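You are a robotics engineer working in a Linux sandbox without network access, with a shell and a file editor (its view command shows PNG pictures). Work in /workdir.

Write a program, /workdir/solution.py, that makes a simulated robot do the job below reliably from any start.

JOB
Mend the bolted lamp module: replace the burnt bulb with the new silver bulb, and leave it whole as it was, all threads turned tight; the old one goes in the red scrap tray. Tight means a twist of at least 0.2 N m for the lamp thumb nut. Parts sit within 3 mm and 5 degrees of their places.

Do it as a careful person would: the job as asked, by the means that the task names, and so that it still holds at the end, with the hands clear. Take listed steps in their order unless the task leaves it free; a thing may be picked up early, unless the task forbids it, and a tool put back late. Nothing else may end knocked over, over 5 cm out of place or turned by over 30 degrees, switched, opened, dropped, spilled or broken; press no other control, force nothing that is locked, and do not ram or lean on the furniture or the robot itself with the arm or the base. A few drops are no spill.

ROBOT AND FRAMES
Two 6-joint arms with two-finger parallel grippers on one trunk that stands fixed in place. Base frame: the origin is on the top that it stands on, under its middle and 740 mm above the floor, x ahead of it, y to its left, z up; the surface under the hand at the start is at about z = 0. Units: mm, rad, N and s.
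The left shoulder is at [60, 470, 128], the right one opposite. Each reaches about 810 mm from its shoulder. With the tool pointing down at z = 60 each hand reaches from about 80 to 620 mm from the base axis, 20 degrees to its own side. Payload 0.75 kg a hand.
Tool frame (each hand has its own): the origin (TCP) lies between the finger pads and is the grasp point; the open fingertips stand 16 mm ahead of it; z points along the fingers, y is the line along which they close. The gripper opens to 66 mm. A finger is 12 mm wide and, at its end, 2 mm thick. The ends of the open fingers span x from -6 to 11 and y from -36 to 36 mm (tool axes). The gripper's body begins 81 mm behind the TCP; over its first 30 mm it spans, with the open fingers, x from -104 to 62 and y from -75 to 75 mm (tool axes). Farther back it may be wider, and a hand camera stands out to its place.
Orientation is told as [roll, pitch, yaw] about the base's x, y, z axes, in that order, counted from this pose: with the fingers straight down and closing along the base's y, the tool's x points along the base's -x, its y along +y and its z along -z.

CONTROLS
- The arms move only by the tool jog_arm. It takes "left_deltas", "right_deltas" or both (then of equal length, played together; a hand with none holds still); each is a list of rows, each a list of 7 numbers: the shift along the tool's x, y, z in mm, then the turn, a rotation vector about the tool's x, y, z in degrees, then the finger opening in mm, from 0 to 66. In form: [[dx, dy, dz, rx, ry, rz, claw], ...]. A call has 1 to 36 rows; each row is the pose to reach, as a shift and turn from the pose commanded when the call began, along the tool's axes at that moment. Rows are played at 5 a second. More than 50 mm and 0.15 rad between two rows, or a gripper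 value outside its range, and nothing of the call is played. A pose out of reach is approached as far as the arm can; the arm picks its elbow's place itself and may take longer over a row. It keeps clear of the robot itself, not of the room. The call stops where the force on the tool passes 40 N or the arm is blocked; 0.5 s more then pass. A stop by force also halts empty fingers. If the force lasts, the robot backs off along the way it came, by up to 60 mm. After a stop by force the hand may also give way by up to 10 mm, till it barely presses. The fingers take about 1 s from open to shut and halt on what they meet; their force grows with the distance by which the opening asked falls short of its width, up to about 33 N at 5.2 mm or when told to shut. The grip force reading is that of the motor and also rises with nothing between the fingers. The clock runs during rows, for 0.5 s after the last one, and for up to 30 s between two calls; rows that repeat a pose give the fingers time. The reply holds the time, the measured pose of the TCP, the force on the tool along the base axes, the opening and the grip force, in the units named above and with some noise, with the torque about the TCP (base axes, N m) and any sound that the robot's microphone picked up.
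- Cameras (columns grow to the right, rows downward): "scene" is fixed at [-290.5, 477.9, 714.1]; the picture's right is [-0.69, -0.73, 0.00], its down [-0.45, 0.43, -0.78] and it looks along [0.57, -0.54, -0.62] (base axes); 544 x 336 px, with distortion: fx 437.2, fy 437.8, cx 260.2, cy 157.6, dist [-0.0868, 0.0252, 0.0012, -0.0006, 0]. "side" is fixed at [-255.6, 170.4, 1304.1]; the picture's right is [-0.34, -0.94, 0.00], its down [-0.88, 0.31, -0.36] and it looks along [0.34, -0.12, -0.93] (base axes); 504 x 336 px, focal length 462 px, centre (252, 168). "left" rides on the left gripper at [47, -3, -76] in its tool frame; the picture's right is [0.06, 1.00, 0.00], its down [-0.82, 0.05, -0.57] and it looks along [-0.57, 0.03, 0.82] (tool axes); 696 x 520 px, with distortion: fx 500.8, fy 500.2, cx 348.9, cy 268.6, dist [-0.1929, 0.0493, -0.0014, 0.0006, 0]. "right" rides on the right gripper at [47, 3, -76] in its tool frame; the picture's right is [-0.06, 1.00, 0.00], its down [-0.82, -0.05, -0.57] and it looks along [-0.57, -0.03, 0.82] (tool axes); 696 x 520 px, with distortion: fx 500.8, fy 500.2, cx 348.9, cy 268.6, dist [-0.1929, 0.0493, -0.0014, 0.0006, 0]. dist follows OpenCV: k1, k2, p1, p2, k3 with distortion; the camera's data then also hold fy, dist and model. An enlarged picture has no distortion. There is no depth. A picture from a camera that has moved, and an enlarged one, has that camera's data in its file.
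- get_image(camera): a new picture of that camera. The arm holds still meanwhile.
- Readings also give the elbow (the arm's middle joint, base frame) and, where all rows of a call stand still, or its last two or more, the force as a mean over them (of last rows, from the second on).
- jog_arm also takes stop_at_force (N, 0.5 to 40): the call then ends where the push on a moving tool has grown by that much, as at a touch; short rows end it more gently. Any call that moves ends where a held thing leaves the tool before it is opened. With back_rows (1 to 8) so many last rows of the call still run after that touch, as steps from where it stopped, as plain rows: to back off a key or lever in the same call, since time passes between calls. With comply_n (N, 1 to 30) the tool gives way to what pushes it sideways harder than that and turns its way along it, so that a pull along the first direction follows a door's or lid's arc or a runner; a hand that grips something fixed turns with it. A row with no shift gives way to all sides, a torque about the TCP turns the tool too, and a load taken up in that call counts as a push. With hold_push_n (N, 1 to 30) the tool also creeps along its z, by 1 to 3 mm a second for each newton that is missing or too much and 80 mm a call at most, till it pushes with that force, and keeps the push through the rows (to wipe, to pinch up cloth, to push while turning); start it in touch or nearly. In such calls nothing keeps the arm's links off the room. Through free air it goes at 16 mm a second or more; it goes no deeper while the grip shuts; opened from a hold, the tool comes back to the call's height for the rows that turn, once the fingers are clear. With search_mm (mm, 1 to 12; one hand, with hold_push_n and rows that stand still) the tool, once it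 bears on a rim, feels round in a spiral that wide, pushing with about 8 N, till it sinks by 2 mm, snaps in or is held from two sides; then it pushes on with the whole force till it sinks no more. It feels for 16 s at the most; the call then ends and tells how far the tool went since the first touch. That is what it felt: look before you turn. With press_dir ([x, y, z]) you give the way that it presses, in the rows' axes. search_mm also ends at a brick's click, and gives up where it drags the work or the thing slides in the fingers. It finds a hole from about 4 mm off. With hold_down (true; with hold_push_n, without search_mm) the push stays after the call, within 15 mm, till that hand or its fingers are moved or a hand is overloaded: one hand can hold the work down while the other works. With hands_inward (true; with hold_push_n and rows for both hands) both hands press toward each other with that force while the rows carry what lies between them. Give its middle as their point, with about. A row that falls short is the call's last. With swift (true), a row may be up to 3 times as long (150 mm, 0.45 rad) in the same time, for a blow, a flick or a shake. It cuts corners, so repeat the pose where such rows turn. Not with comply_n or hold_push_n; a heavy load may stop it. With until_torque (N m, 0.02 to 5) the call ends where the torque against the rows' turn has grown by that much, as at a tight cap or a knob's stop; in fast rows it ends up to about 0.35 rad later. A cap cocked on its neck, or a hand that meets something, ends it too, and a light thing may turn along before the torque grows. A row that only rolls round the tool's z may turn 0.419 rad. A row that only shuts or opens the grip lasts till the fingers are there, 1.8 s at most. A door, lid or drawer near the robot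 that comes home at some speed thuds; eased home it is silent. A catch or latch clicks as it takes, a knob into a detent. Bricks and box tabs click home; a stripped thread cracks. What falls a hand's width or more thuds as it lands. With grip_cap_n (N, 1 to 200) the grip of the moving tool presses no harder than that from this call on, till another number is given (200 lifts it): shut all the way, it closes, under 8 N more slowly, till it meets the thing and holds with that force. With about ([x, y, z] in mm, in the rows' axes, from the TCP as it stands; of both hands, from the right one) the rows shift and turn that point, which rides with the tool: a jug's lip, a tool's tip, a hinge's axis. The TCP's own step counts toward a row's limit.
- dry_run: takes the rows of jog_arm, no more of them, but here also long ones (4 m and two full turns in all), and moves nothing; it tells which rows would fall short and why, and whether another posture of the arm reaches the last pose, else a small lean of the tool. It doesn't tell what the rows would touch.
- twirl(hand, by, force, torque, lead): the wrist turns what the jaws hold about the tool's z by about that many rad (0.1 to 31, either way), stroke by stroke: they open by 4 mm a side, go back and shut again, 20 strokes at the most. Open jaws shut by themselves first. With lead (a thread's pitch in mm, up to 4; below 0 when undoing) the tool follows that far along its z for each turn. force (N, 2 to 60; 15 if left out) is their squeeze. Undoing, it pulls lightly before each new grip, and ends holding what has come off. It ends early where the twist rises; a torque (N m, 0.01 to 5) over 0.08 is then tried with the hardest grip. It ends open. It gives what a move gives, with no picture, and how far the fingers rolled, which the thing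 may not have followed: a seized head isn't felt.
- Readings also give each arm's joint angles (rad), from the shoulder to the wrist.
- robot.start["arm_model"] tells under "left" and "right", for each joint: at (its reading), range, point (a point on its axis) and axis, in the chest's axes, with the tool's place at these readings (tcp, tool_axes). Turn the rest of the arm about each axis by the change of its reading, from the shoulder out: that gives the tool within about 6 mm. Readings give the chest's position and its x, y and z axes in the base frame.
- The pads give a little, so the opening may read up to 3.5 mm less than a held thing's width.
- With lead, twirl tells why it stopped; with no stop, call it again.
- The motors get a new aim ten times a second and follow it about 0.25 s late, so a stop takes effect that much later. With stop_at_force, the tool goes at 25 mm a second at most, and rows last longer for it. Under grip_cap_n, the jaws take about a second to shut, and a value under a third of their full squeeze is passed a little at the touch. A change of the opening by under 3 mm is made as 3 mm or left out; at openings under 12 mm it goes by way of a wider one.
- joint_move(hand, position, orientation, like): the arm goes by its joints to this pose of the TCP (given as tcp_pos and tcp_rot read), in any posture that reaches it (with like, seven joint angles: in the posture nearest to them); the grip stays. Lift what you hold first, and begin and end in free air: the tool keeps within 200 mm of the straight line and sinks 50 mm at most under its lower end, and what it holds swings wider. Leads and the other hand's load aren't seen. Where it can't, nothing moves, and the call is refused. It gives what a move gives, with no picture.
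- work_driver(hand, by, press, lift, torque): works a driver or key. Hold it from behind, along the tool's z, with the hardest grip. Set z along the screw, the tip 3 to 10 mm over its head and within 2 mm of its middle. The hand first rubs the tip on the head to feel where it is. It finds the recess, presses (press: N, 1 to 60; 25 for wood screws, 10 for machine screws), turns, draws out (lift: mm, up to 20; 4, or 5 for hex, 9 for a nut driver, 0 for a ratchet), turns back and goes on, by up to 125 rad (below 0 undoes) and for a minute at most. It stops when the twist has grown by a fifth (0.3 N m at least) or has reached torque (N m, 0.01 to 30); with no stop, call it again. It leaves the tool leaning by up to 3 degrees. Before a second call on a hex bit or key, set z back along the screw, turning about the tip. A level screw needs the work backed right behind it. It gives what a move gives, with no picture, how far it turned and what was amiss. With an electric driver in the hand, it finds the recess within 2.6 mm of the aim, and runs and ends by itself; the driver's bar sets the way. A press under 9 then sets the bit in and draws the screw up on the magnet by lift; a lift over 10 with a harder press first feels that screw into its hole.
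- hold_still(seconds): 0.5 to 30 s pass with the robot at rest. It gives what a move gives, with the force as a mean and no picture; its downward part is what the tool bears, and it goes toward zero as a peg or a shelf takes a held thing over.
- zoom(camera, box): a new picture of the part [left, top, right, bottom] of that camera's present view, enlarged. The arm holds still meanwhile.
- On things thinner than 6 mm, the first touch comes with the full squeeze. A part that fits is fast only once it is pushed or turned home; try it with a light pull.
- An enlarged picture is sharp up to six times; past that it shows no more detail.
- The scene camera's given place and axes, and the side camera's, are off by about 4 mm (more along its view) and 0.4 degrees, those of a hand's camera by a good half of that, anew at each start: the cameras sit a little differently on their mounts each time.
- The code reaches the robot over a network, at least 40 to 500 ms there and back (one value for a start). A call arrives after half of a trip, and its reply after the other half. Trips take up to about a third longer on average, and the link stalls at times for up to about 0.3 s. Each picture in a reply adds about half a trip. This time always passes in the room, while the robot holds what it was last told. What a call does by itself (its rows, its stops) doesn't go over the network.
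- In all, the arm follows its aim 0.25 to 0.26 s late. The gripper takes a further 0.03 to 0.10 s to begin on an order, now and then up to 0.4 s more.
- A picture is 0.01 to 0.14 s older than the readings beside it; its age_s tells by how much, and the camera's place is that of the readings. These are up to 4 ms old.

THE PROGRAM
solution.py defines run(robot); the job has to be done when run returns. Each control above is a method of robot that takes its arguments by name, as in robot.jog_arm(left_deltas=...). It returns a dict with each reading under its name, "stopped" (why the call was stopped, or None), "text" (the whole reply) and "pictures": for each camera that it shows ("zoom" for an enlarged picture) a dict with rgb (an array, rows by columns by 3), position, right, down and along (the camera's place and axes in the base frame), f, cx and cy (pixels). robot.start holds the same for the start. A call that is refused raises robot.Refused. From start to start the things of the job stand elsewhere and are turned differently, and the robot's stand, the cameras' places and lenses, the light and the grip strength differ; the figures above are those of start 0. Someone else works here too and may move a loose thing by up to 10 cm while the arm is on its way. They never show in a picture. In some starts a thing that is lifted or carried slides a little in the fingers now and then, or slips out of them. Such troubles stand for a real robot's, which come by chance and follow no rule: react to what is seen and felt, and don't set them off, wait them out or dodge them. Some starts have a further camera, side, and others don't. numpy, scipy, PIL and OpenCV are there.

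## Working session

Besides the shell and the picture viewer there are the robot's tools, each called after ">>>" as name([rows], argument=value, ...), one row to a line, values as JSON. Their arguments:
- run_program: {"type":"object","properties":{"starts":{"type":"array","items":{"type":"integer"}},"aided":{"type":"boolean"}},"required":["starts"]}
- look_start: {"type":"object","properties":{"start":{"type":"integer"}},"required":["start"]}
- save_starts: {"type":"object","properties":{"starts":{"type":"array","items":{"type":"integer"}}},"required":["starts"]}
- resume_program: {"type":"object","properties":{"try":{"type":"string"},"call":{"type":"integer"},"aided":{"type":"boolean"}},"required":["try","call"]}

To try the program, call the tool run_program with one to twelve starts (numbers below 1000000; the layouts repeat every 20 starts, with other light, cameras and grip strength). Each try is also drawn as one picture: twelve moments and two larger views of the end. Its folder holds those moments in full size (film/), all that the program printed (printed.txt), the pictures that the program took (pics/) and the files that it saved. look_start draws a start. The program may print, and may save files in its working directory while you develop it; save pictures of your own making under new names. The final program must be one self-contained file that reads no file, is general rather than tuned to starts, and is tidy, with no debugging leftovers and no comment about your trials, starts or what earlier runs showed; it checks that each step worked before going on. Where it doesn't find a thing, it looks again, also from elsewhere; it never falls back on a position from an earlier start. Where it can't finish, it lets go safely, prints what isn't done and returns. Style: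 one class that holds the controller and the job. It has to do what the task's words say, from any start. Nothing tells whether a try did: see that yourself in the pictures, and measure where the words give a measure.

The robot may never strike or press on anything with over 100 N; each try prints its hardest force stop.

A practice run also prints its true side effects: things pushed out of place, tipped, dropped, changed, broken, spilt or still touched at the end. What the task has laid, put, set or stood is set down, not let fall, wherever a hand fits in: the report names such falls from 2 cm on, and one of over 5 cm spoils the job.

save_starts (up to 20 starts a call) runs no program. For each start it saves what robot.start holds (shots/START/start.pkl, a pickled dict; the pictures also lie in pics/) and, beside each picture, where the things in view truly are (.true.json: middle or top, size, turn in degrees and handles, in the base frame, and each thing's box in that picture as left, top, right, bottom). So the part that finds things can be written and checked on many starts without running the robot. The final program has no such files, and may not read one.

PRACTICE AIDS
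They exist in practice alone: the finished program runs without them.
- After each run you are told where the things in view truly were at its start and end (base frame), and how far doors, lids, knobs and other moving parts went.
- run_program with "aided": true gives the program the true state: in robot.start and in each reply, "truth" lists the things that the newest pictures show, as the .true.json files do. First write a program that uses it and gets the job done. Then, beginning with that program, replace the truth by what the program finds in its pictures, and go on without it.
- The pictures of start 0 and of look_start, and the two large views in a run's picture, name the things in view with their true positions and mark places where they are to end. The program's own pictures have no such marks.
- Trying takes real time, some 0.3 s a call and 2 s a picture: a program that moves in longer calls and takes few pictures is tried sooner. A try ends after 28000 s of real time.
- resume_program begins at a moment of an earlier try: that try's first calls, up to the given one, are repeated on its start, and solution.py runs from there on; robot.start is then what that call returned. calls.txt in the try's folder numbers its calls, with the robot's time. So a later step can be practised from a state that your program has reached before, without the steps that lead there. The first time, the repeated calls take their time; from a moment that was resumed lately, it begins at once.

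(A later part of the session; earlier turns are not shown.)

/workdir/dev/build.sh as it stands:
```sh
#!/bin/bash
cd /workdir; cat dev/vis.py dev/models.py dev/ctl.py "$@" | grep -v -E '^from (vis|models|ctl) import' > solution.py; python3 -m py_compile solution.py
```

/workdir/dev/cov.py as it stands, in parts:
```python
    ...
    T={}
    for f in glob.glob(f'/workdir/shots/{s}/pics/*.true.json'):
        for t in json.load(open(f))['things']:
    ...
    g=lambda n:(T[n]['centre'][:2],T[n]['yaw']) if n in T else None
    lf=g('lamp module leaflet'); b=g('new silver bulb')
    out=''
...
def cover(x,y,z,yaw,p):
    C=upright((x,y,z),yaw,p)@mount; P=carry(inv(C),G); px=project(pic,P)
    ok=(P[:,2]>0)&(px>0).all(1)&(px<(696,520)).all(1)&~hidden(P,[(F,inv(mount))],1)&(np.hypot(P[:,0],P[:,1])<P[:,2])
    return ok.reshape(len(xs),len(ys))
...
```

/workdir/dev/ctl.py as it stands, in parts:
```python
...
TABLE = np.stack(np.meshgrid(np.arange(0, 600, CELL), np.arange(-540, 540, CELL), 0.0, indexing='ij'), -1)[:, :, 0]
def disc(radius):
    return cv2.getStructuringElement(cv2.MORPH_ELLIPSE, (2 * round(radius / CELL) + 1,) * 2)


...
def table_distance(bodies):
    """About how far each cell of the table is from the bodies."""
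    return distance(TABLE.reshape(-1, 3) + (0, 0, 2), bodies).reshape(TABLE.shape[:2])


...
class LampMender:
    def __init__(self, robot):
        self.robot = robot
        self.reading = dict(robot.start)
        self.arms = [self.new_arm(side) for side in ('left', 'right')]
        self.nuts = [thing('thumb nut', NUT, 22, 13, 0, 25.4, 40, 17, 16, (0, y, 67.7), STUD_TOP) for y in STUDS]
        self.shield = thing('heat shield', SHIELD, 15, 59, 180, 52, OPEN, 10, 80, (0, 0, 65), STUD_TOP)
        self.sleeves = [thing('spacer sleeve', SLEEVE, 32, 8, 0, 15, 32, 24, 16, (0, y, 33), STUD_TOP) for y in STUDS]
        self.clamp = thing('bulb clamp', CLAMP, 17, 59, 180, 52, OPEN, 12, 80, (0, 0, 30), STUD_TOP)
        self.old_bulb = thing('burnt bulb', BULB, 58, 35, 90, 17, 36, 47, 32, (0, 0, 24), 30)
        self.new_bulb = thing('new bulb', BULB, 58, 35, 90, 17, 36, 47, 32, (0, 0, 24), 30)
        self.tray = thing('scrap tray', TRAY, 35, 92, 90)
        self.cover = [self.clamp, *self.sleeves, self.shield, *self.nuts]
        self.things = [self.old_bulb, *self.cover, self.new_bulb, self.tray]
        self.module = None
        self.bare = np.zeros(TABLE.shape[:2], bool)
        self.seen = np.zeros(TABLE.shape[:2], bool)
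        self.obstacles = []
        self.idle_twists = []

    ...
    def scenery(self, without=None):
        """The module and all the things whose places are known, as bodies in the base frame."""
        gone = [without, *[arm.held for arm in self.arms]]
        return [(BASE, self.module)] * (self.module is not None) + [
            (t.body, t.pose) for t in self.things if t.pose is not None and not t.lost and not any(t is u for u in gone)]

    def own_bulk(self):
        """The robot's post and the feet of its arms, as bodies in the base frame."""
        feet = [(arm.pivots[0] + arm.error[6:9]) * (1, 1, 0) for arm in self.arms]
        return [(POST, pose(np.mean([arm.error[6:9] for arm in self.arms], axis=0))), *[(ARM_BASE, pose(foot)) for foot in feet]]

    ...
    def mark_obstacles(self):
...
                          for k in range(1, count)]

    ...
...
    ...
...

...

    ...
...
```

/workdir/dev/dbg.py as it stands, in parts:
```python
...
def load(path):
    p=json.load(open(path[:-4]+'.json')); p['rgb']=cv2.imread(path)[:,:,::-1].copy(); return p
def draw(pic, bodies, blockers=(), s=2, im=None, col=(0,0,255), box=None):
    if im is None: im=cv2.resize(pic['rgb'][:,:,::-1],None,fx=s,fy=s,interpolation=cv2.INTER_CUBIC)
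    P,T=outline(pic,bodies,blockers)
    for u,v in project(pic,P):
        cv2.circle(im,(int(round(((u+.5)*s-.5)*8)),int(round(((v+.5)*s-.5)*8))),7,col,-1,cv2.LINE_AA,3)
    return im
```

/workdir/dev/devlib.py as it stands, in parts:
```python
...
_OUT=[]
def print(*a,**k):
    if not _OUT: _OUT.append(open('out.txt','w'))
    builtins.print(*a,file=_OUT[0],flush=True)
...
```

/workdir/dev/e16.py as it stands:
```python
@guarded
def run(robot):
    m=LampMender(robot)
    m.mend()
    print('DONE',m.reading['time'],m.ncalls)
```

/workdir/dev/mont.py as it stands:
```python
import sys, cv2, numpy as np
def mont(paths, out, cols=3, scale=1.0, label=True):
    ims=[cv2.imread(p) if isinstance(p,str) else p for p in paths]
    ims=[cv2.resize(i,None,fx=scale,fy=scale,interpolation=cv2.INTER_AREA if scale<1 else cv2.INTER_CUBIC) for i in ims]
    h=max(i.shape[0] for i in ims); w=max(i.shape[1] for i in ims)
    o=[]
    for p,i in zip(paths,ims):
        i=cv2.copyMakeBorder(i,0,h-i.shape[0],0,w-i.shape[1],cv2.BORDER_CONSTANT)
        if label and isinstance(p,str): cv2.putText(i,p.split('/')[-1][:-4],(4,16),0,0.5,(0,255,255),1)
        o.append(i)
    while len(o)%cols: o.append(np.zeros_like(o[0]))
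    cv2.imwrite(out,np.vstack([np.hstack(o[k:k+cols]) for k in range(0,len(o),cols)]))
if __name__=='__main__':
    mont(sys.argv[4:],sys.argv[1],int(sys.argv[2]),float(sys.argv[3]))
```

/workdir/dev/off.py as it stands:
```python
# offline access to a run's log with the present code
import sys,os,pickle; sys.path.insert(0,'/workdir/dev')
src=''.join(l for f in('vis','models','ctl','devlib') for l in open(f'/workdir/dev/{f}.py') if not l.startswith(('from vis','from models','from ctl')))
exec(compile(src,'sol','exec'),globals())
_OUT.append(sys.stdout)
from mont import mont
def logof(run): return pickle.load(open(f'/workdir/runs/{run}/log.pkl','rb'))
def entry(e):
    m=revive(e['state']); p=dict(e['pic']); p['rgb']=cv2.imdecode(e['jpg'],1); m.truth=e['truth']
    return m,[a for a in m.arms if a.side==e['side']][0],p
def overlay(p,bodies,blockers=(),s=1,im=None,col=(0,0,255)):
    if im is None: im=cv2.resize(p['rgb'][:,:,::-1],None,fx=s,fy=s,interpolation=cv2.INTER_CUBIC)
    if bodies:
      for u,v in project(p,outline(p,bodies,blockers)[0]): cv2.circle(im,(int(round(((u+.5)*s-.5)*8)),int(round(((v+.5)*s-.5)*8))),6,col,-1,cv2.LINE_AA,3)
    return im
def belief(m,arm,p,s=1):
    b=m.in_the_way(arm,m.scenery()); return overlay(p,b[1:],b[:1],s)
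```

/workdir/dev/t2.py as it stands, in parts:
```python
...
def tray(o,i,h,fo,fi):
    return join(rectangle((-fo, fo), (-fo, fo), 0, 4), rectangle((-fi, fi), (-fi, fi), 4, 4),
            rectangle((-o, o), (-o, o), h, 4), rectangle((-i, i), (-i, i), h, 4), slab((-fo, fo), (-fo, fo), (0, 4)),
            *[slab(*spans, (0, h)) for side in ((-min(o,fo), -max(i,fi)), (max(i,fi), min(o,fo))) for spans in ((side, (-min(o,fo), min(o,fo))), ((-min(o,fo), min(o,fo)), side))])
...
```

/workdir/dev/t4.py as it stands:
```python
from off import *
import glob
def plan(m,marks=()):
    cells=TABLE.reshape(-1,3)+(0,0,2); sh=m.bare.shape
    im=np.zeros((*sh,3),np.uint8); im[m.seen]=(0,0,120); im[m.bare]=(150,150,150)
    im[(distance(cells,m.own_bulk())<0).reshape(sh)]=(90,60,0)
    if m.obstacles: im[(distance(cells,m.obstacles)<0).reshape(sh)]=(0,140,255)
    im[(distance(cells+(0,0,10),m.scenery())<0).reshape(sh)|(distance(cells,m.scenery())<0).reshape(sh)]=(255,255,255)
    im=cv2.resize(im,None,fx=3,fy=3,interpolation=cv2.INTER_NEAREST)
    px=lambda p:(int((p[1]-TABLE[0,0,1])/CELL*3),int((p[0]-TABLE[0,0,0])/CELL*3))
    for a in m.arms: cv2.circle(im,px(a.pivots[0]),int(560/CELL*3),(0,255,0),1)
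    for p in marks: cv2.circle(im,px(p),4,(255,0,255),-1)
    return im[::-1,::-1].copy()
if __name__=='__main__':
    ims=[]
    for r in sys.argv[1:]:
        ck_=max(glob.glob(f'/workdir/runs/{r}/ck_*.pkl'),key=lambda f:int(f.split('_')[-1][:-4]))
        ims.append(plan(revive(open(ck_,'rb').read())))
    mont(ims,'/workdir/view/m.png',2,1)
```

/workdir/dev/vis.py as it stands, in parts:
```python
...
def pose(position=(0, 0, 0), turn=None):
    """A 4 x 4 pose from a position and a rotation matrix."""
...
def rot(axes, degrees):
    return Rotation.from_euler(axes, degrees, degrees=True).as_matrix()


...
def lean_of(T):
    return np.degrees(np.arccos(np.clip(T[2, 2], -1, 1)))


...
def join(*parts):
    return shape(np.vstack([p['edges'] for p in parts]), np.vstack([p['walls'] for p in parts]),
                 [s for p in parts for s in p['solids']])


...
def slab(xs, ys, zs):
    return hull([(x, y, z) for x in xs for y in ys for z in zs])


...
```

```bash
            arm.hold = pads @ match.move @ bodies[0][1]

    def locate(self, arm, picture, part, span):
        """Correct a thing's pose, known within span mm, from a picture. Returns how well it was seen there."""
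        frame = pose(middle_of(part))
        bodies, step = [(part.body, inv(frame) @ part.pose)], span / 12 + 0.3
        turn = span if part.period or not stands(part.pose) else 0
        moves = lattice((span, span, span / 2 * part.askew, 0, 0, turn), (step, step, 3, 1, 1, 120 / part.reach))
        spread = np.full(6, span) if part.askew else (span, span, 1.2, 0.4, 0.4, turn / 2)
        match = search(picture, bodies, inv(self.camera(arm)) @ frame, moves, spread, self.in_the_way(arm, self.scenery(part)), tries=3)
        if match.score < 0.36 or match.count < 30:
            return 0.0
        part.pose = frame @ match.move @ bodies[0][1]
        return match.score

    def sight(self, arm, part, span):
        """Look at a thing where it should be."""
        if not self.locate(arm, self.look(arm), part, span):
            self.miss(part)

    @staticmethod
    def miss(part):
        part.lost = True
        raise Setback(f'the {part.name} is not where it should be')

    # ------------------------------------------------------------ searching

    def table_cells(self, arm, picture, bodies):
        """Which cells of the table the picture shows beside these bodies, and which of them look like bare table."""
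        points = carry(inv(self.camera(arm)), TABLE.reshape(-1, 3))
        pixels = project(picture, points)
        seen = ((pixels > 3) & (pixels < np.array(picture['rgb'].shape[1::-1]) - 4)).all(1) & (np.hypot(*points.T[:2]) < points[:, 2])
        seen[seen] = ~hidden(points[seen], self.in_the_way(arm, bodies + self.own_bulk()), 3.0)
        colour = cv2.remap(np.log(cv2.blur(np.float32(picture['rgb']), (5, 5)) + 8),
                           np.float32(pixels.reshape(*TABLE.shape[:2], 2)), None, cv2.INTER_LINEAR)
        seen = seen.reshape(TABLE.shape[:2])
        sample = seen & (self.bare if (seen & self.bare).sum() > 200 else TABLE[..., 0] < 270)
        if sample.sum() < 200:
            return seen & False, seen & False
        off = colour - np.median(colour[sample], axis=0)
        light = off.mean(2)
        return seen, seen & (np.linalg.norm(off - light[..., None], axis=2) < 0.07) & (light > -0.6)

    @staticmethod
    def blobs(seen, bare, reach):
        """The places where something about that large stands amid bare table, the clearest first."""
        inner, outer = disc(reach + 6), disc(reach + 36)
        marks = seen & ~bare
        filled, around = count_around(marks, inner), count_around(seen, outer) - count_around(seen, inner)
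        stray = (count_around(marks, outer) - filled) / np.maximum(around, 1)
        merit = (filled / inner.sum() - stray) * (stray < 0.5) * (around > 0.3 * (outer.sum() - inner.sum()))
        peaks = (merit > 0.1) & (merit >= cv2.dilate(merit, disc(reach + 10)))
        return TABLE[peaks][np.argsort(-merit[peaks])][:5]

    def spot(self, arm, picture, bodies, reach, period, others):
        """The best match for upright bodies among what a picture shows on the table: (score, pose)."""
        view, blockers, best = inv(self.camera(arm)), self.in_the_way(arm, others), (0.0, None)
        span = 24 + 0.3 * reach
        moves = lattice((span, span, 0, 0, 0, 45), (2.5, 2.5, 1, 1, 1, 250 / reach))
        spread = (60, 60, 3, 1, 1, 90) if arm.placed else (60, 60, 20, 5, 5, 90)
        for place in self.blobs(*self.table_cells(arm, picture, others), reach):
            for yaw in range(0, period, 90):
                frame = pose(place, rot('z', yaw))
                match = search(picture, bodies, view @ frame, moves, spread, blockers, tries=3)
                if match.count > 0.15 * sum(len(body['edges']) for body, _ in bodies) and match.score > best[0]:
                    best = match.score, frame @ match.move
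        return best

    def lookouts(self, arm, x):
        views = [upright((x, y * arm.sign, 250), 0, 24) for y in (20, 170, 310)]
        return [view for view in views if self.reaches(arm, view)]

    def find_module(self):
        """Returns the arm that saw it."""
        for x in (200, 260, 160):
            for arm in self.arms:
                for view in self.lookouts(arm, x):
                    self.travel(arm, view)
                    picture = self.look(arm)
                    score, found = self.spot(arm, picture, self.whole_module(), 90, 180, [])
                    if score > 0.5:
                        found = max(found, spun(found, 180), key=lambda T: fit(
                            picture, self.whole_module(), inv(self.camera(arm)) @ T, np.ones(6), self.in_the_way(arm, [])).score)
                        self.module = levelled(found, 0)
                        for part in (self.old_bulb, *self.cover):
                            part.pose = self.module @ part.seat
                        return arm
        raise RuntimeError('the module was not found')

    def take_bearings(self, arm):
        """Learn the arm's errors from several views of the module."""
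        middle, seen = self.module[:3, 3], 0
        for height, side, yaw, pitch in ((230, 30, 0, 18), (200, 60, -40, 10), (170, 0, 35, 5), (230, 80, 0, 0), (200, 120, -60, 0)):
            for back in (0, 40, 80, 120):
                turn = yaw * arm.sign if back < 40 else -60 * arm.sign
                view = upright((max(middle[0] - 20, 130), middle[1] + (side + back) * arm.sign, height), turn, pitch if back < 80 else 0)
                if self.reaches(arm, view):
                    self.travel(arm, view)
                    seen += self.see_module(arm, self.snap(arm))
                    break
            if seen == 3:
                return
        if not seen:
            raise Setback(f'the {arm.side} hand cannot make out the module')

    def survey(self, arm, x, scores):
        """Map the bare table on the arm's side, and look there for the tray and the new bulb."""
        for view in self.lookouts(arm, x):
            self.travel(arm, view)
            picture = self.look(arm)
            seen, bare = self.table_cells(arm, picture, [])
            self.seen |= seen
            self.bare |= bare
            for part in (self.tray, self.new_bulb):
                score, found = self.spot(arm, picture, [(part.body, pose())], part.reach, part.period, self.scenery(part))
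                if score > scores.get(part.name, 0.5):
                    scores[part.name], part.pose = score, levelled(found, 0)

    def mark_obstacles(self):
        """Whatever is large and no part of the job counts as a tall obstacle that leans back, as the leaflet does."""
        strange = np.uint8(self.seen & ~self.bare & (table_distance(self.scenery() + self.own_bulk()) > 25))
        strange = cv2.morphologyEx(cv2.morphologyEx(strange, cv2.MORPH_CLOSE, disc(8)), cv2.MORPH_OPEN, disc(30))
        count, labels = cv2.connectedComponents(strange)
        self.obstacles = [(hull(np.vstack([TABLE[labels == k] + shift for shift in ((0, 0, 0), (105, 0, 300), (150, 0, 0))])), pose())
                          for k in range(1, count)]

    def view_of(self, point, heading):
        """An arm, and a pose from which its camera looks down on the point, with about that yaw."""
        options = []
        for arm in self.arms:
            for yaw in range(-120, 121, 20):
                for pitch in (20, 5, -10):
                    turn = upright((0, 0, 0), yaw, pitch)
                    view = aloft(shifted(turn, point - carry(turn @ arm.mount, (0, 0, 240))), arm.held, arm.hold)
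                    options.append((self.stretch(arm, point) + 150 * arm.resting + 2 * abs(yaw - heading) - 4 * pitch, (arm, view)))
        return cheapest(options, lambda option, _: np.inf if not self.reaches(*option) else crowding(
            carry(option[1], hand_points(OPEN)), self.own_bulk() + self.obstacles))[1]

    def sightings(self, arm, picture, part, last):
        """The poses in which a picture may show a lost thing, the likeliest first: (merit, pose)."""
        view, others = inv(self.camera(arm)), self.scenery(part)
        blockers, found = self.in_the_way(arm, others), []
        seen, bare = self.table_cells(arm, picture, others + self.obstacles)
        places = [place + (0, 0, 10) for place in self.blobs(seen, bare, max(part.reach, 12))[:3]]
        if part.body is not TRAY:
            places += [carry(T, (x, y, z)) for T, z, xs, ys in ((self.module, 35, (-30, 30), (-60, 0, 60)), (self.tray.pose, 15, (-30, 30), (-30, 30)))
                       for x in xs for y in ys if np.linalg.norm((carry(T, (x, y, 0)) - last)[:2]) < 120]
        centre = pose((0, 0, -part.height / 2))
        for place in places:
            frames = [view @ pose(place, turn) @ centre for turn in attitudes(part)]
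            for _, T in scan(picture, part.body, frames, 25 + 0.3 * part.reach)[:12]:
                match = fit(picture, [(part.body, centre)], T @ inv(centre), (20, 20, 20, 20, 20, 20), blockers, reach=(10, 6, 4, 2.5, 2.5))
                T = inv(view) @ T @ inv(centre) @ match.move @ centre
                depth = distance(carry(T, part.body['edges'][:, :3]), others + self.obstacles)
                if match.score > 0.4 and lowest(part.body, T) > -12 and np.mean(depth < -2) < 0.1:
                    found.append(((match.score - 0.3) * np.sqrt(match.count), T))
        return sorted(found, key=lambda pair: -pair[0])

    def hunt(self, part):
        """Find a thing that has fallen or was moved, however it lies now, and make sure of it from a second side."""
        last = part.pose[:3, 3] * (1, 1, 0)
        aimed = (self.view_of(last + shift, heading) for shift, heading in
                 (((0, 0, 10), 0), ((0, 60, 10), -80), ((0, -60, 10), 80), ((-50, 0, 10), 0), ((60, 0, 10), 0)))
        wide = ((arm, view) for x in (200, 260, 150) for arm in self.arms for view in self.lookouts(arm, x))
        for arm, view in filter(None, chain(aimed, wide)):
            self.travel(arm, view)
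            for _, part.pose in self.sightings(arm, self.look(arm), part, last)[:1]:
                part.askew = part.body is not TRAY
                second = self.view_of(middle_of(part), yaw_of(view) - 70 * np.sign(yaw_of(view) + arm.sign))
                if second:
                    self.travel(*second)
                    if self.locate(second[0], self.look(second[0]), part, 12) > 0.45:
                        part.lost = False
                        return
        raise RuntimeError(f'the {part.name} was not found')

    # ------------------------------------------------------------ choosing grips and places

    def awkwardness(self, arm, part, hold, place):
        """A cost for holding the part so at this place: for how the open hand crowds the table and what is on it."""
        tool, hand = place @ inv(hold), hand_points(part.opening)
        points = carry(tool, hand)
        cost = 100 * (np.maximum(2.4 - 0.09 * hand[:, 2] - points[:, 2], 0) ** 2).sum()
        if cost > BEARABLE or not self.reaches(arm, aloft(tool, part, hold)) or not self.reaches(arm, tool):
            return np.inf
        return cost + crowding(points, self.scenery(part) + self.own_bulk() + self.obstacles)

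    @staticmethod
    def wrist_cost(arm, tool):
        return 0.3 * abs(yaw_of(tool) + 15 * arm.sign)

    def landing(self, arm, part, hold, places, limit=BEARABLE):
        """The best of the (cost, place) pairs for setting down the part held so."""
        return cheapest([(cost + self.wrist_cost(arm, place @ inv(hold)), place) for cost, place in places],
                        lambda place, _: self.awkwardness(arm, part, hold, place), limit)

    def destination(self, part):
        """Where the part is to end, in all the turns that will do: (cost, place) pairs."""
        if part is self.old_bulb:
            return [(0, spun(levelled(self.tray.pose, 4), turn)) for turn in range(0, 360, 15)]
        return [(0, spun(self.module @ part.seat, turn)) for turn in range(0, 360, part.period or 15)]

    def plan(self, part, places=()):
        """The arm and the hold with which to take the part, and to get it to one of the places if any are given."""
        start, ways = footing(part), list(holds(part))
        ends = np.array([start[:3, 3], *[place[:3, 3] for _, place in places]])
        options = [(cost + self.stretch(arm, ends).max() + 50 * arm.resting + self.wrist_cost(arm, start @ inv(hold)), (arm, hold))
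                   for arm in self.arms for cost, hold in ways]

        def extra(option, limit):
            cost = self.awkwardness(option[0], part, option[1], start)
            return cost + self.landing(option[0], part, option[1], places, limit - cost)[0] if places and cost < limit else cost
        return cheapest(options, extra)[1]

    def room(self, part, yaw):
        """For each cell of the table, how much room there is round the part when it stands there with this yaw."""
        clear = np.minimum(table_distance(self.scenery() + self.own_bulk() + self.obstacles),
                           CELL * cv2.distanceTransform(np.uint8(self.bare), cv2.DIST_L2, 5) + 6)
        if part.period == 180 and yaw is not None:
            return cv2.erode(np.float32(clear), np.ones((1, 15) if yaw % 180 == 0 else (15, 1), np.uint8)) - 26
        return clear - part.reach

    def free_place(self, arm):
        """A place for the held part on the bare table, close to where it belongs, as upright as the hand can get it."""
        part, hold = arm.held, arm.hold
        approach = hold[2, :3]
        sideways = approach[2] > -0.7
        axis = np.array([approach[1], -approach[0], 0]) / max(np.hypot(*approach[:2]), 1e-9)
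        leans = [*range(0, part.tipping + 1, 8), 90, 180] if sideways else [0]
        home = self.destination(part)[0][1][:3, 3]
        spots = TABLE[::3, ::3]
        remoteness = np.linalg.norm(spots - home, axis=2) + 3 * np.maximum(self.stretch(self.arms[int(home[1] < 0)], spots) - 480, 0)
        options = []
        for yaw in (0, 90) if part.period == 180 and not sideways else (None,):
            room = self.room(part, yaw)[::3, ::3]
            cost = remoteness + (12 if sideways else 5) * np.maximum((90 if sideways else 45) - room, 0)
            usable = (room > 12) & (spots[..., 0] > 95) & (self.stretch(arm, spots) < 680)
            options += [(c, (spot, yaw)) for c, spot in zip(cost[usable], spots[usable])]

        def best_at(option, limit):
            spot, yaw = option
            places = []
            for lean in leans:
                leaning = nudge(np.r_[0, 0, 0, -lean * axis])
                leaning = raised(leaning, -lowest(part.body, leaning))
                turns = range(0, 360, 15) if yaw is None else (yaw, yaw + 180)
                places += [(10 * lean + 600 * (lean > part.tipping), pose(spot, rot('z', turn)) @ leaning) for turn in turns]
            return self.landing(arm, part, hold, places, limit)
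        option = cheapest(sorted(options, key=lambda pair: pair[0])[:200:8 if sideways else 1], lambda *a: best_at(*a)[0])[1]
        if option is None:
            raise Setback(f'there is no free place for the {part.name}')
        return best_at(option, BEARABLE)[1]

    # ------------------------------------------------------------ picking and placing

    def reach_round(self, arm, part, hold):
        """Bring the open fingers round the part, by what the camera shows of it."""
        def goal():
            return footing(part) @ inv(hold)
        planned, arm.grip = goal(), part.opening
        back = np.clip(CRUISE + 25 - planned[2, 3], 45, 100)
        view = planned @ pose((15, 0, -back))
        self.travel(arm, view if self.reaches(arm, view) else planned @ pose((0, 0, -back)))
        self.sight(arm, part, 14)
        if np.abs(difference(planned, goal())).max() > 6:
            raise Setback(f'the {part.name} has moved')
        self.glide(arm, goal() @ pose((0, 0, -30)), goal(), speed=70)
        self.sight(arm, part, 4)
        self.settle(arm, goal())

    def squeeze(self, arm, part, hold):
        self.jaws(arm, SHUT)
        if not part.width - 5 < arm.gap < part.width + 3:
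            self.jaws(arm, part.opening)
            self.miss(part)
        off = unnudge(inv(self.tool(arm)) @ footing(part) @ inv(hold))
        arm.held, arm.hold = part, nudge(off * (1, 0, 1, 0, 1, 0)) @ hold

    def lift(self, arm):
        """Draw the held part straight up, clear of the module, and see how it sits in the fingers."""
        self.glide(arm, aloft(self.tool(arm), arm.held, arm.hold), speed=45, touching=True)
        self.look(arm)

    def pick(self, part, places=()):
        """Take the part; in a way that gets it to one of the places, if there is such a way."""
        plan = (places and stands(part.pose) and self.plan(part, places)) or self.plan(part)
        if not plan:
            raise RuntimeError(f'the {part.name} cannot be gripped where it lies')
        arm, hold = plan
        self.reach_round(arm, part, hold)
        if on_stud(part):
            self.unscrew(arm, part)
        else:
            self.squeeze(arm, part, hold)
        self.lift(arm)

    def holder(self, part):
        return next((arm for arm in self.arms if arm.held is part), None)

    def release(self, arm):
        part, arm.held = arm.held, None
        part.pose, part.askew = self.tool(arm) @ arm.hold, False
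        self.let_go(arm, part)

    def let_go(self, arm, part):
        self.jaws(arm, part.opening)
        tool = self.tool(arm)
        self.glide(arm, tool @ pose((0, 0, -np.clip(CRUISE + 20 - tool[2, 3], 35, 70))), speed=70)

    def set_down(self, arm, place):
        """Put the held part on the table or in the tray, and see that it stays there."""
        part = arm.held
        self.travel(arm, raised(place, 12) @ inv(arm.hold))
        self.look(arm)
        self.glide(arm, raised(place, -1) @ inv(arm.hold), speed=20, touching=True)
        self.release(arm)
        if lean_of(place) > 20:
            self.miss(part)
        part.pose = levelled(part.pose, lowest(part.body, place))
        self.sight(arm, part, 8)

    def park(self, arm):
        """Put the held part on a free place, once a look from above has shown that it still is free."""
        for _ in range(3):
            place = self.free_place(arm)
            self.travel(arm, aloft(place @ inv(arm.hold), arm.held, arm.hold))
            seen, bare = self.table_cells(arm, self.look(arm), self.scenery())
            taken = cv2.morphologyEx(np.uint8(seen & ~bare), cv2.MORPH_OPEN, disc(4)) > 0
            self.bare &= ~taken
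            if not (taken & (table_distance([(arm.held.body, levelled(place, 0))]) < 12)).any():
                break
        self.set_down(arm, place)

    def fetch(self, part):
        """Get the part in hand, ready for its destination; on the way, stand it up or pass it on if need be."""
        for _ in range(12):
            arm = self.holder(part)
            if not arm:
                self.pick(part, self.destination(part))
                continue
            place = self.landing(arm, part, arm.hold, self.destination(part))[1]
            if place is not None and arm.hold[2, 2] < -0.7:
                return arm, place
            self.park(arm)
        raise RuntimeError(f'the {part.name} cannot be brought to its place')

    def insert(self, arm, seat):
        """Lower the held part over its studs or into its pocket, till it rests."""
        part = arm.held
        rest = seat[2, 3] + THREAD * (part.body is NUT)

        def at(height):
            return shifted(seat, (*offset, height - seat[2, 3])) @ inv(arm.hold)

        def foot():
            return (self.tool(arm) @ arm.hold)[2, 3]
        for offset in ((0, 0), (0, 0), (0.8, 0), (-0.8, 0), (0, 0.8), (0, -0.8)):
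            self.travel(arm, at(CRUISE + 4))
            self.look(arm)
            self.glide(arm, at(STUD_TOP + 6), at(part.entry + 2.5), speed=40)
            self.look(arm)
            self.settle(arm, at(part.entry + 2), 0.45, 6)
            self.glide(arm, at(part.entry - 4.5), speed=12, touching=True)
            if foot() < part.entry - 2.2:
                self.glide(arm, at(rest - 1), speed=25, touching=True)
                self.look(arm)
                if foot() < rest + 2:
                    return
            self.lift(arm)
        self.park(arm)
        raise Setback(f'the {part.name} does not go into its place')

    def seated(self, part, rise=0.0):
        """Whether the part was last seen in its place in the module."""
        off = inv(raised(self.module @ part.seat, rise)) @ part.pose
        turn = (yaw_of(off) + part.period / 2) % part.period - part.period / 2 if part.period else 0
        return np.linalg.norm(off[:3, 3]) < 3 and lean_of(off) < 5 and abs(turn) < 5

    # ------------------------------------------------------------ threads

    def roll(self, arm, *moves, sink=0.0, **options):
        """Turn the wrist alone, sinking by so many mm: each move is (degrees clockwise, opening, degrees a row)."""
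        aims, grips, aim = [], [], arm.aim
        for degrees, opening, step in moves:
            count = max(1, int(np.ceil(abs(degrees) / step)))
            aims += [raised(spun(aim, degrees * (k + 1) / count), -sink * bool(degrees)) for k in range(count)]
            grips += [opening] * count
            aim = aims[-1]
        return self.play_rows(arm, aims, grips, **options)

    @staticmethod
    def over(nut, yaw):
        return upright(nut.pose[:3, 3] + (0, 0, nut.pinch + PAD), yaw)

    def stroke_ends(self, arm, nut):
        """The lowest and highest yaw between which the hand can swing round the nut."""
        free = [yaw for yaw in range(-120, 121, 10) if self.reaches(arm, self.over(nut, yaw))]
        low = max(min(free), min(-90, max(free) - 180))
        return low, min(max(free), low + 180)

    def regrip(self, arm, nut, yaw):
        """Open the fingers, swing round the nut to this yaw and shut them again."""
        self.roll(arm, (0, nut.opening, 1), (yaw_of(self.tool(arm)) - yaw, nut.opening, 23))
        self.settle(arm, self.over(nut, yaw), 1.2, 2)
        self.jaws(arm, SHUT)
        if arm.gap < nut.width - 6:
            self.jaws(arm, nut.opening)
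            self.miss(nut)

    def comes_up(self, arm):
        """Pull lightly. If the nut holds, give the pull up again."""
        aim, tool = arm.aim, self.tool(arm)
        self.glide(arm, raised(tool, 7), speed=35, touching=True)
        if self.tool(arm)[2, 3] - tool[2, 3] > 4:
            return True
        self.play_rows(arm, [aim], [arm.grip])
        return False

    def unscrew(self, arm, nut):
        """Undo the nut, stroke by stroke and slowly at first, till it comes away in the fingers."""
        (low, high), top, turned = self.stroke_ends(arm, nut), nut.seat[2, 3] + THREAD, 0.0
        nut.pose = levelled(nut.pose)
        for stroke in range(40):
            self.regrip(arm, nut, low + 13 * (stroke % 3) * (turned < 100))
            before = yaw_of(self.tool(arm))
            if turned < 100:
                self.roll(arm, (before - high, SHUT, 8), until_torque=0.4)
            else:
                self.roll(arm, (before - high, SHUT, 23))
            swing = yaw_of(self.tool(arm)) - before
            turned += swing
            nut.pose = raised(nut.pose, min(swing / 360, top - nut.pose[2, 3]))
            hold = inv(self.tool(arm)) @ nut.pose
            if nut.pose[2, 3] > top - 1.5 and self.comes_up(arm):
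                arm.held, arm.hold = nut, shifted(hold, (0, -hold[1, 3], 0))
                return
        raise RuntimeError('a thumb nut does not come off')

    def twist(self, arm):
        """The clockwise torque that the wrist's motor gives, friction included."""
        return self.call('hold_still', seconds=0.5)[arm.side + '_ft_torque'][2]

    def run_down(self, arm, nut):
        """Turn the gripped nut down its stud, stroke by stroke, till it bears on the shield."""
        low, high = self.stroke_ends(arm, nut)
        for _ in range(30):
            swing = max(0, yaw_of(self.tool(arm)) - low)
            nut.pose = raised(nut.pose, -min(swing / 360, nut.pose[2, 3] - nut.seat[2, 3]))
            if self.roll(arm, (swing, SHUT, 10), sink=1.5, until_torque=0.1):
                if nut.pose[2, 3] < nut.seat[2, 3] + 1.5:
                    return
            elif swing > 20:
                self.idle_twists.append(self.twist(arm))
            self.regrip(arm, nut, high)
        raise RuntimeError('a thumb nut does not take its thread')

    def tighten(self, arm, nut):
        """Turn the gripped nut on in small steps till it is tight."""
        low, high = self.stroke_ends(arm, nut)
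        friction, most = np.median(self.idle_twists), 0.0
        for grip in range(6):
            start, twist = self.tool(arm), 0.15
            while yaw_of(self.tool(arm)) > low and np.linalg.norm(difference(start, self.tool(arm))[:2]) < 2.5:
                self.roll(arm, (3 if twist >= 0.15 else 7, SHUT, 4))
                twist = self.twist(arm) - friction
                most = max(most, twist)
                if twist > TIGHT and self.twist(arm) - friction > TIGHT - 0.03:
                    return
            self.regrip(arm, nut, high - 25 * grip)
        if most < 0.24:
            raise RuntimeError('a thumb nut does not get tight')

    # ------------------------------------------------------------ the job

    def prepare(self, _):
        first, scores = self.find_module(), {}
        for x in (200, 260, 150):
            for arm in sorted(self.arms, key=lambda arm: arm is not first):
                if x == 200:
                    self.take_bearings(arm)
                self.survey(arm, x, scores)
            if len(scores) == 2:
                self.mark_obstacles()
                return
        raise RuntimeError('the new bulb or the scrap tray was not found')

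    def put_aside(self, part):
        if not self.holder(part):
            self.pick(part)
        self.park(self.holder(part))

    def scrap(self, part):
        arm, place = self.fetch(part)
        self.travel(arm, aloft(place @ inv(arm.hold), part, arm.hold))
        self.sight(arm, self.tray, 14)
        self.set_down(*self.fetch(part))

    def install(self, part):
        arm, seat = self.fetch(part)
        self.insert(arm, seat)
        self.release(arm)
        self.sight(arm, part, 4)
        if not self.seated(part, THREAD * (part.body is NUT)):
            raise Setback(f'the {part.name} does not sit in its place')

    def work_nut(self, nut, turn):
        """Grip the nut on its stud, turn it in the given way and see that it is down."""
        if not on_stud(nut):
            self.install(nut)
        arm, hold = self.plan(nut)
        self.reach_round(arm, nut, hold)
        self.jaws(arm, SHUT)
        turn(arm, nut)
        self.let_go(arm, nut)
        self.sight(arm, nut, 4)
        if not self.seated(nut):
            raise Setback('a thumb nut is not down on the shield')

    def screw_down(self, nut):
        self.work_nut(nut, self.run_down)

    def make_tight(self, nut):
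        self.work_nut(nut, self.tighten)

    def see_through(self, step, part):
        """Do a step; after a setback, find what got lost and begin the step again."""
        for attempt in range(10):
            try:
                for arm in self.arms:
                    if attempt and not arm.held and arm.gap < 30:
                        self.jaws(arm, 40)
                for lost in self.things:
                    if lost.lost:
                        self.hunt(lost)
                return step(part)
            except Setback as setback:
                reason = setback
        raise RuntimeError(reason)

    def steps(self):
        """The job in its order: (what is to be done, the step, its part)."""
        return [('find the module, the new bulb and the scrap tray', self.prepare, None),
                *[(f'take a {part.name} off', self.put_aside, part) for part in self.cover[::-1]],
                ('put the burnt bulb in the scrap tray', self.scrap, self.old_bulb),
                *[(f'put a {part.name} in its place', self.install, part) for part in (self.new_bulb, *self.cover[:-2])],
                *[(f'{deed} a thumb nut', step, nut) for nut in self.nuts
                  for deed, step in (('start', self.install), ('screw down', self.screw_down))],
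                *[('tighten a thumb nut', self.make_tight, nut) for nut in (self.nuts[1], *self.nuts)]]

    def withdraw(self, arm):
        """Put down whatever the hand still holds, and take it clear of the work."""
        if arm.held:
            self.park(arm)
        self.jaws(arm, max(arm.grip, 40))
        self.rest(arm)

    def mend(self, first=0):
        steps = self.steps()
        for k, (_, step, part) in list(enumerate(steps))[first:]:
            self.step_number = k
            self.see_through(step, part)
        for arm in self.arms:
            self.withdraw(arm)
E
sed -i 's/^from functools import lru_cache/from functools import lru_cache\nfrom itertools import chain/' dev/vis.py
python3 - <<'E'
d=open('/workdir/dev/devlib.py').read()
d=d.replace("""for _n in ('put_aside','scrap','install','make_tight'):""","""for _n in ('put_aside','scrap','install','screw_down','make_tight'):""")
d=d.replace("""wrap('pick',None,lambda m,arm,part: print(' pick',arm.side,part.name,part.pose[:3,3]))""","""wrap('reach_round',None,lambda m,arm,part,hold: print(' reach',arm.side,part.name,stance(footing(part)@inv(hold)),'pitch',round(180-lean_of(hold))))""")
d=d.replace("""print(' set_down',place[:3,3]))""","""print(' set_down',place[:3,3],'lean',round(lean_of(place)),stance(place@inv(arm.hold))))""")
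d=d.replace("""wrap('insert',None,lambda m,arm: ck(m,'insert'))""","""wrap('insert',None,lambda m,arm,seat: ck(m,'insert'))
wrap('plan',lambda m,r,s,*a: print(f'  plan {_time.process_time()-s:.1f}s',r and r[0].side),lambda *a:_time.process_time())
wrap('free_place',lambda m,r,s,*a: print(f'  free_place {_time.process_time()-s:.1f}s',unnudge(r)),lambda *a:_time.process_time())
wrap('sightings',lambda m,r,s,*a: print(f'  [{len(LOG)-1}] sightings {_time.process_time()-s:.1f}s',*[f'{c:.1f} {T[:3,3].round()} lean {lean_of(T):.0f};' for c,T in r[:4]]),lambda *a:_time.process_time())
Setback.__init__=lambda self,text:(print('   !! SETBACK',text),Exception.__init__(self,text))[1]""")
d=d.replace("wrap('recover',","wrap('hunt',")
d=d.replace("str(e)[:100] if not isinstance(e,Astray) else e.args[0].name","str(e)[:100]")
d=d.replace("locate {part.name} {r} ","locate {part.name} {bool(r)} ")
open('/workdir/dev/devlib.py','w').write(d)
E
dev/build.sh dev/devlib.py dev/e16.py && echo ok
```

```text
ok
```

```bash
cd /workdir && cat > dev/t7.py <<'E'
# planning only, on the saved layouts
from off import *
import json,glob,time
from t4 import plan as draw
import io
def fresh(s):
    st=pickle.load(open(f'/workdir/shots/{s}/start.pkl','rb'))
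    class R: start=st
    m=LampMender(R)
    th={}
    for f in glob.glob(f'/workdir/shots/{s}/pics/*.true.json'):
        for t in json.load(open(f))['things']:
            if 'centre' in t: th[t['name']]=t
    c=th['heat shield']['centre']; m.module=pose((c[0],c[1],0))
    for p in (m.old_bulb,*m.cover): p.pose=m.module@p.seat
    m.tray.pose=pose((c[0]+20,c[1]-290,0))
    b=th.get('new silver bulb',dict(centre=[91,403],yaw=0)); m.new_bulb.pose=pose((*b['centre'][:2],0),rot('z',b['yaw']))
    l=th['lamp module leaflet']; L=pose((*l['centre'][:2],0),rot('z',l['yaw']))
    m.seen=(TABLE[...,0]>68)&(TABLE[...,0]<445)&(np.abs(TABLE[...,1])<380+.3*TABLE[...,0])
    m.bare=m.seen&(table_distance(m.scenery()+m.own_bulk()+[(slab((-210,210),(-96,96),(0,200)),L)])>4)
    m.mark_obstacles()
    return m
if __name__=='__main__':
  _OUT[0]=io.StringIO(); ims=[]
  for s in map(int,sys.argv[1:]):
    m=fresh(s); t0=time.time(); out=[]
    def take(part,places=()):
        pl=(places and m.plan(part,places)) or m.plan(part)
        arm,hold=pl; c=m.awkwardness(arm,part,hold,part.pose)
        arm.held,arm.hold=part,hold
        for a in m.arms: a.resting=a is not arm
        out.append(f'{part.name.split()[-1][:3]}:{arm.side[0]}'+(f' p{180-lean_of(hold):.0f}' if lean_of(hold)<179 else '')+(f' c{c:.0f}' if c>150 else ''))
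        return arm
    def put(arm,place):
        c=m.awkwardness(arm,arm.held,arm.hold,place)
        if c>150: out[-1]+=f' >c{c:.0f}'
        arm.held.pose=place; arm.held=None
    try:
        for p in m.cover[::-1]:
            a=take(p); put(a,m.free_place(a))
        ims.append(draw(m))
        for p in (m.old_bulb,m.new_bulb,*m.cover):
            for k in range(4):
                a=take(p,m.destination(p)); pl=m.landing(a,p,a.hold,m.destination(p))[1]
                if pl is not None: put(a,pl); break
                out[-1]+=' RELAY'; put(a,m.free_place(a))
    except Exception as e: out.append('FAIL '+repr(e))
    builtins.print(s,f'{time.time()-t0:.0f}s',' | '.join(out),flush=True)
  mont(ims,f'/workdir/view/p{sys.argv[1]}.png',3,.62)
E
cd dev && (python3 t7.py 0 1 2 3 4 5 6 7 8 9 > /tmp/a.txt 2>&1 & python3 t7.py 10 11 12 13 14 15 16 17 18 19 > /tmp/b.txt 2>&1; wait); cat /tmp/a.txt /tmp/b.txt
```

```text
Traceback (most recent call last):
  File "/workdir/dev/t7.py", line 24, in <module>
    _OUT[0]=io.StringIO(); ims=[]
    ^^^^
NameError: name '_OUT' is not defined
Traceback (most recent call last):
  File "/workdir/dev/t7.py", line 24, in <module>
    _OUT[0]=io.StringIO(); ims=[]
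    ^^^^
NameError: name '_OUT' is not defined
```

```bash
cd /workdir/dev && sed -i 's/^import io$/import io,off/; s/  _OUT\[0\]=io/  off._OUT[0]=io/' t7.py && (python3 t7.py 0 1 2 3 4 5 6 7 8 9 > /tmp/a.txt 2>&1 & python3 t7.py 10 11 12 13 14 15 16 17 18 19 > /tmp/b.txt 2>&1; wait); cat /tmp/a.txt /tmp/b.txt
```

```text
0 6s nut:l | nut:l | shi:l | sle:l | sle:l | cla:l | bul:r p8 | bul:l | cla:l | sle:l | sle:l | shi:l | nut:l | nut:l
1 7s nut:l | nut:l | shi:l | sle:l | sle:l | cla:l | bul:r p8 | bul:l | cla:l | sle:l | sle:l | shi:l | nut:l | nut:l
2 6s nut:l | nut:l | shi:l | sle:l | sle:l | cla:l | bul:r p16 | bul:l | cla:l | sle:l | sle:l | shi:l | nut:l | nut:l
3 6s nut:r | nut:r | shi:r | sle:r | sle:r | cla:r | bul:r | bul:r | cla:r | sle:r | sle:r | shi:r | nut:r | nut:r
4 7s nut:l | nut:r | shi:r | sle:l | sle:r | cla:r | bul:r | bul:l | cla:r | sle:r | sle:l | shi:r | nut:r | nut:l
5 6s nut:l | nut:l | shi:l | sle:l | sle:l | cla:l | bul:r p16 | bul:l | cla:l | sle:l | sle:l | shi:l | nut:l | nut:l
6 5s nut:l | nut:l | shi:l | sle:l | sle:l | cla:l | bul:r p8 | bul:l | cla:l | sle:l | sle:l | shi:l | nut:l | nut:l
7 2s nut:l | nut:r | shi:r | sle:l | sle:r | cla:r | bul:r | bul:l | cla:r | sle:r | sle:l | shi:l | nut:r | nut:l
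8 2s nut:l | nut:l | shi:l | sle:l | sle:l | cla:l | bul:r p16 | bul:l | cla:l | sle:l | sle:l | shi:l | nut:l | nut:l
9 3s nut:l | nut:l | shi:l | sle:l | sle:l | cla:l | bul:r | bul:l | cla:l | sle:l | sle:l | shi:l | nut:l | nut:l
10 6s nut:l | nut:l | shi:l | sle:l | sle:l | cla:l | bul:r | bul:l | cla:l | sle:l | sle:l | shi:l | nut:l | nut:l
11 7s nut:r | nut:r | shi:r | sle:r | sle:r | cla:r | bul:r | bul:l p8 | cla:r | sle:r | sle:r | shi:r | nut:r | nut:r
12 6s nut:l | nut:l | shi:l | sle:l | sle:l | cla:l | bul:l p24 | bul:l p8 | cla:l | sle:l | sle:l | shi:l | nut:l | nut:l
13 6s nut:l | nut:l | shi:l | sle:l | sle:l | cla:l | bul:r | bul:l | cla:l | sle:l | sle:l | shi:l | nut:l | nut:l
14 8s nut:l | nut:l | shi:l | sle:l | sle:l | cla:l | bul:r p16 | bul:l | cla:l | sle:l | sle:l | shi:l | nut:l | nut:l
15 7s nut:l | nut:l | shi:l | sle:l | sle:l | cla:l | bul:r p16 | bul:l | cla:l | sle:l | sle:l | shi:l | nut:l | nut:l
16 5s nut:l | nut:r | shi:r | sle:l | sle:r | cla:r | bul:r | bul:l | cla:r | sle:r | sle:l | shi:l | nut:r | nut:l
Traceback (most recent call last):
  File "/workdir/dev/t7.py", line 26, in <module>
    m=fresh(s); t0=time.time(); out=[]
  File "/workdir/dev/t7.py", line 18, in fresh
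    l=th['lamp module leaflet']; L=pose((*l['centre'][:2],0),rot('z',l['yaw']))
      ~~^^^^^^^^^^^^^^^^^^^^^^^
KeyError: 'lamp module leaflet'
```

```bash
cd /workdir/dev && python3 - <<'E'
import json,glob
for s in (17,18,19):
    th={}
    for f in glob.glob(f'/workdir/shots/{s}/pics/*.true.json'):
        for t in json.load(open(f))['things']:
            if 'centre' in t: th[t['name']]=t['centre'],t['size'],t['yaw']
    print(s,th)
E
python3 t7.py 18 19 2>&1 | tail -3
```

```text
17 {'new silver bulb': ([174.0, 248.0, 28.0], [50.0, 50.0, 56.0], -119.0), 'bulb clamp': ([150.0, 100.0, 39.0], [106.0, 52.0, 17.0], -90.0), 'heat shield': ([150.0, 100.0, 72.0], [106.0, 52.0, 15.0], -90.0), 'spacer sleeve': ([150.0, 58.0, 49.0], [15.0, 15.0, 32.0], -90.0), 'lamp thumb nut': ([150.0, 58.0, 79.0], [26.0, 26.0, 22.0], -90.0), 'burnt bulb': ([150.0, 100.0, 52.0], [50.0, 50.0, 56.0], -90.0), 'red scrap tray': ([170.0, -190.0, 18.0], [130.0, 130.0, 35.0], -90.0)}
18 {'new silver bulb': ([231.0, 305.0, 28.0], [50.0, 50.0, 56.0], -62.0), 'bulb clamp': ([250.0, 150.0, 39.0], [106.0, 52.0, 17.0], -90.0), 'heat shield': ([250.0, 150.0, 72.0], [106.0, 52.0, 15.0], -90.0), 'spacer sleeve': ([250.0, 192.0, 49.0], [15.0, 15.0, 32.0], -90.0), 'lamp thumb nut': ([250.0, 108.0, 79.0], [26.0, 26.0, 22.0], -90.0), 'burnt bulb': ([250.0, 150.0, 52.0], [50.0, 50.0, 56.0], -90.0), 'lamp module leaflet': ([537.0, 169.0, 133.0], [420.0, 193.0, 265.0], -88.0), 'red scrap tray': ([270.0, -140.0, 18.0], [130.0, 130.0, 35.0], -90.0)}
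19 {'new silver bulb': ([245.0, 222.0, 28.0], [50.0, 50.0, 56.0], -134.0), 'bulb clamp': ([300.0, 50.0, 39.0], [106.0, 52.0, 17.0], -90.0), 'heat shield': ([300.0, 50.0, 72.0], [106.0, 52.0, 15.0], -90.0), 'spacer sleeve': ([300.0, 8.0, 49.0], [15.0, 15.0, 32.0], -90.0), 'lamp thumb nut': ([300.0, 8.0, 79.0], [26.0, 26.0, 22.0], -90.0), 'burnt bulb': ([300.0, 50.0, 52.0], [50.0, 50.0, 56.0], -90.0), 'red scrap tray': ([320.0, -240.0, 18.0], [130.0, 130.0, 35.0], -90.0), 'lamp module leaflet': ([536.0, -52.0, 133.0], [420.0, 193.0, 265.0], -80.0)}
18 2s nut:l | nut:l | shi:l | sle:l | sle:l | cla:l | bul:l p32 | bul:l | cla:l | sle:l | sle:l | shi:l | nut:l | nut:l
19 2s nut:l | nut:l | shi:l | sle:l | sle:l | cla:l | bul:r p8 | bul:l | cla:l | sle:l | sle:l | shi:l | nut:l | nut:l
```

View /workdir/view/p0.png

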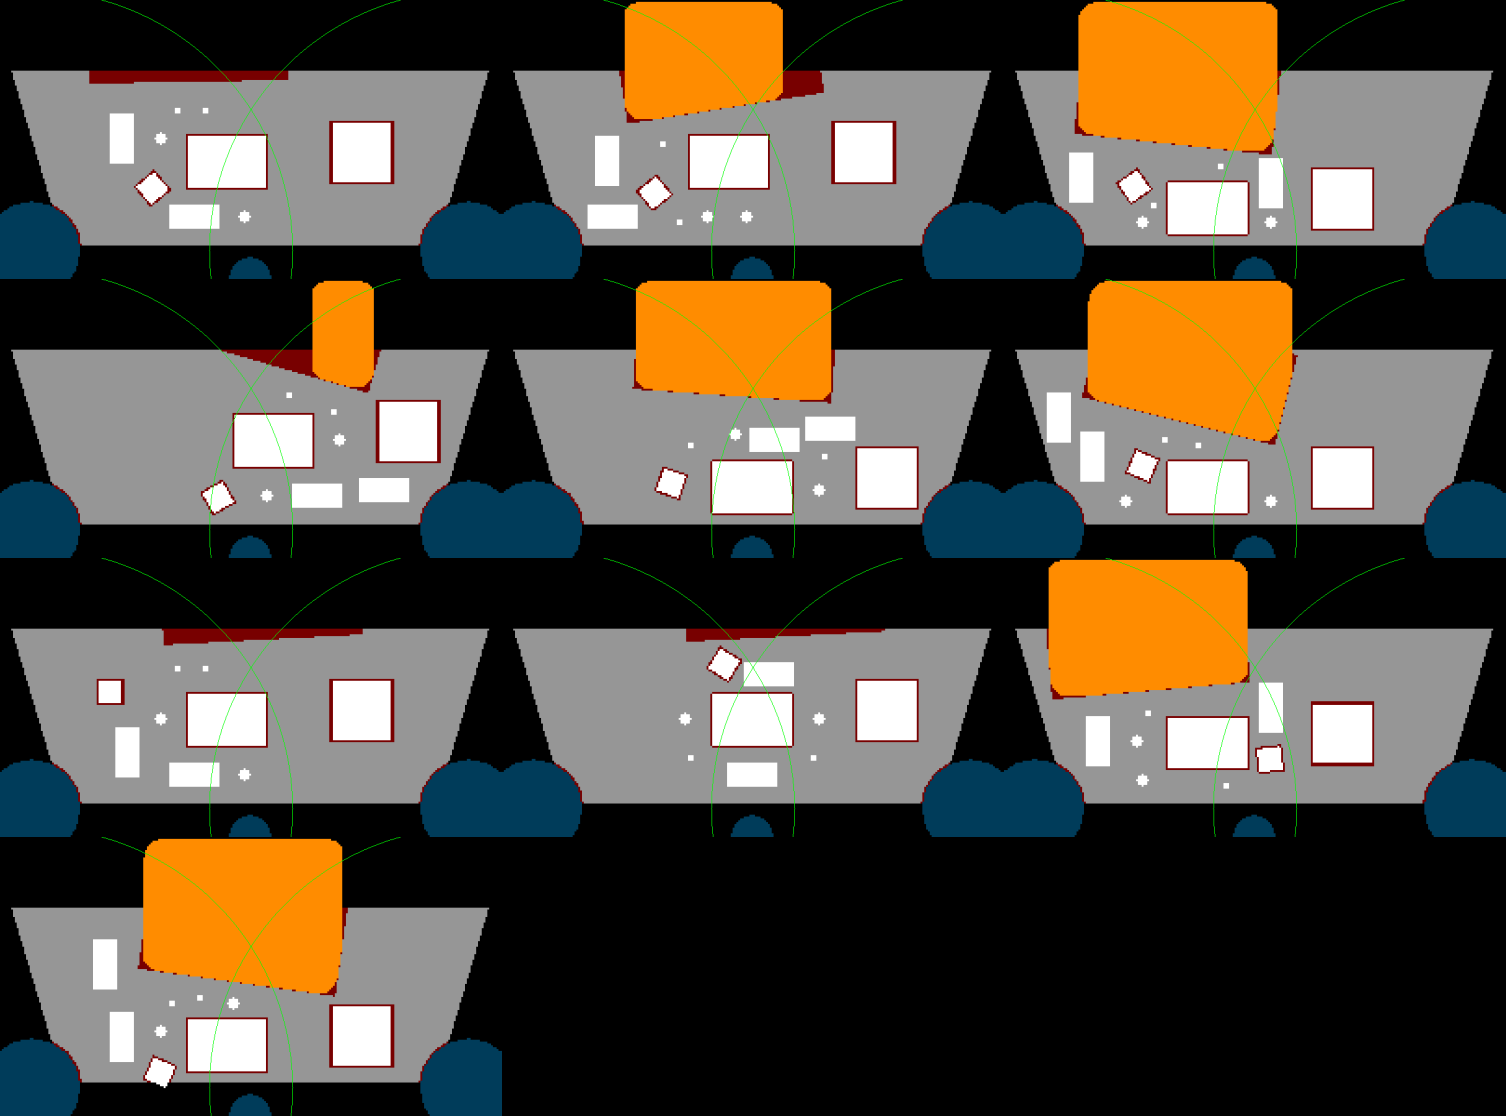

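```bash
cd /workdir && python3 - <<'E'
c=open('dev/ctl.py').read()
c=c.replace("""        strange = cv2.morphologyEx(cv2.morphologyEx(strange, cv2.MORPH_CLOSE, disc(8)), cv2.MORPH_OPEN, disc(30))
        count, labels = cv2.connectedComponents(strange)
""","""        strange = cv2.morphologyEx(cv2.morphologyEx(strange, cv2.MORPH_CLOSE, disc(8)), cv2.MORPH_OPEN, disc(8))
        count, labels = cv2.connectedComponents(strange)
""").replace("""                          for k in range(1, count)]""","""                          for k in range(1, count) if np.ptp(TABLE[labels == k], axis=0).max() > 150]""")
open('dev/ctl.py','w').write(c)
E
dev/build.sh dev/devlib.py dev/e16.py
```

```text
(no output)
```

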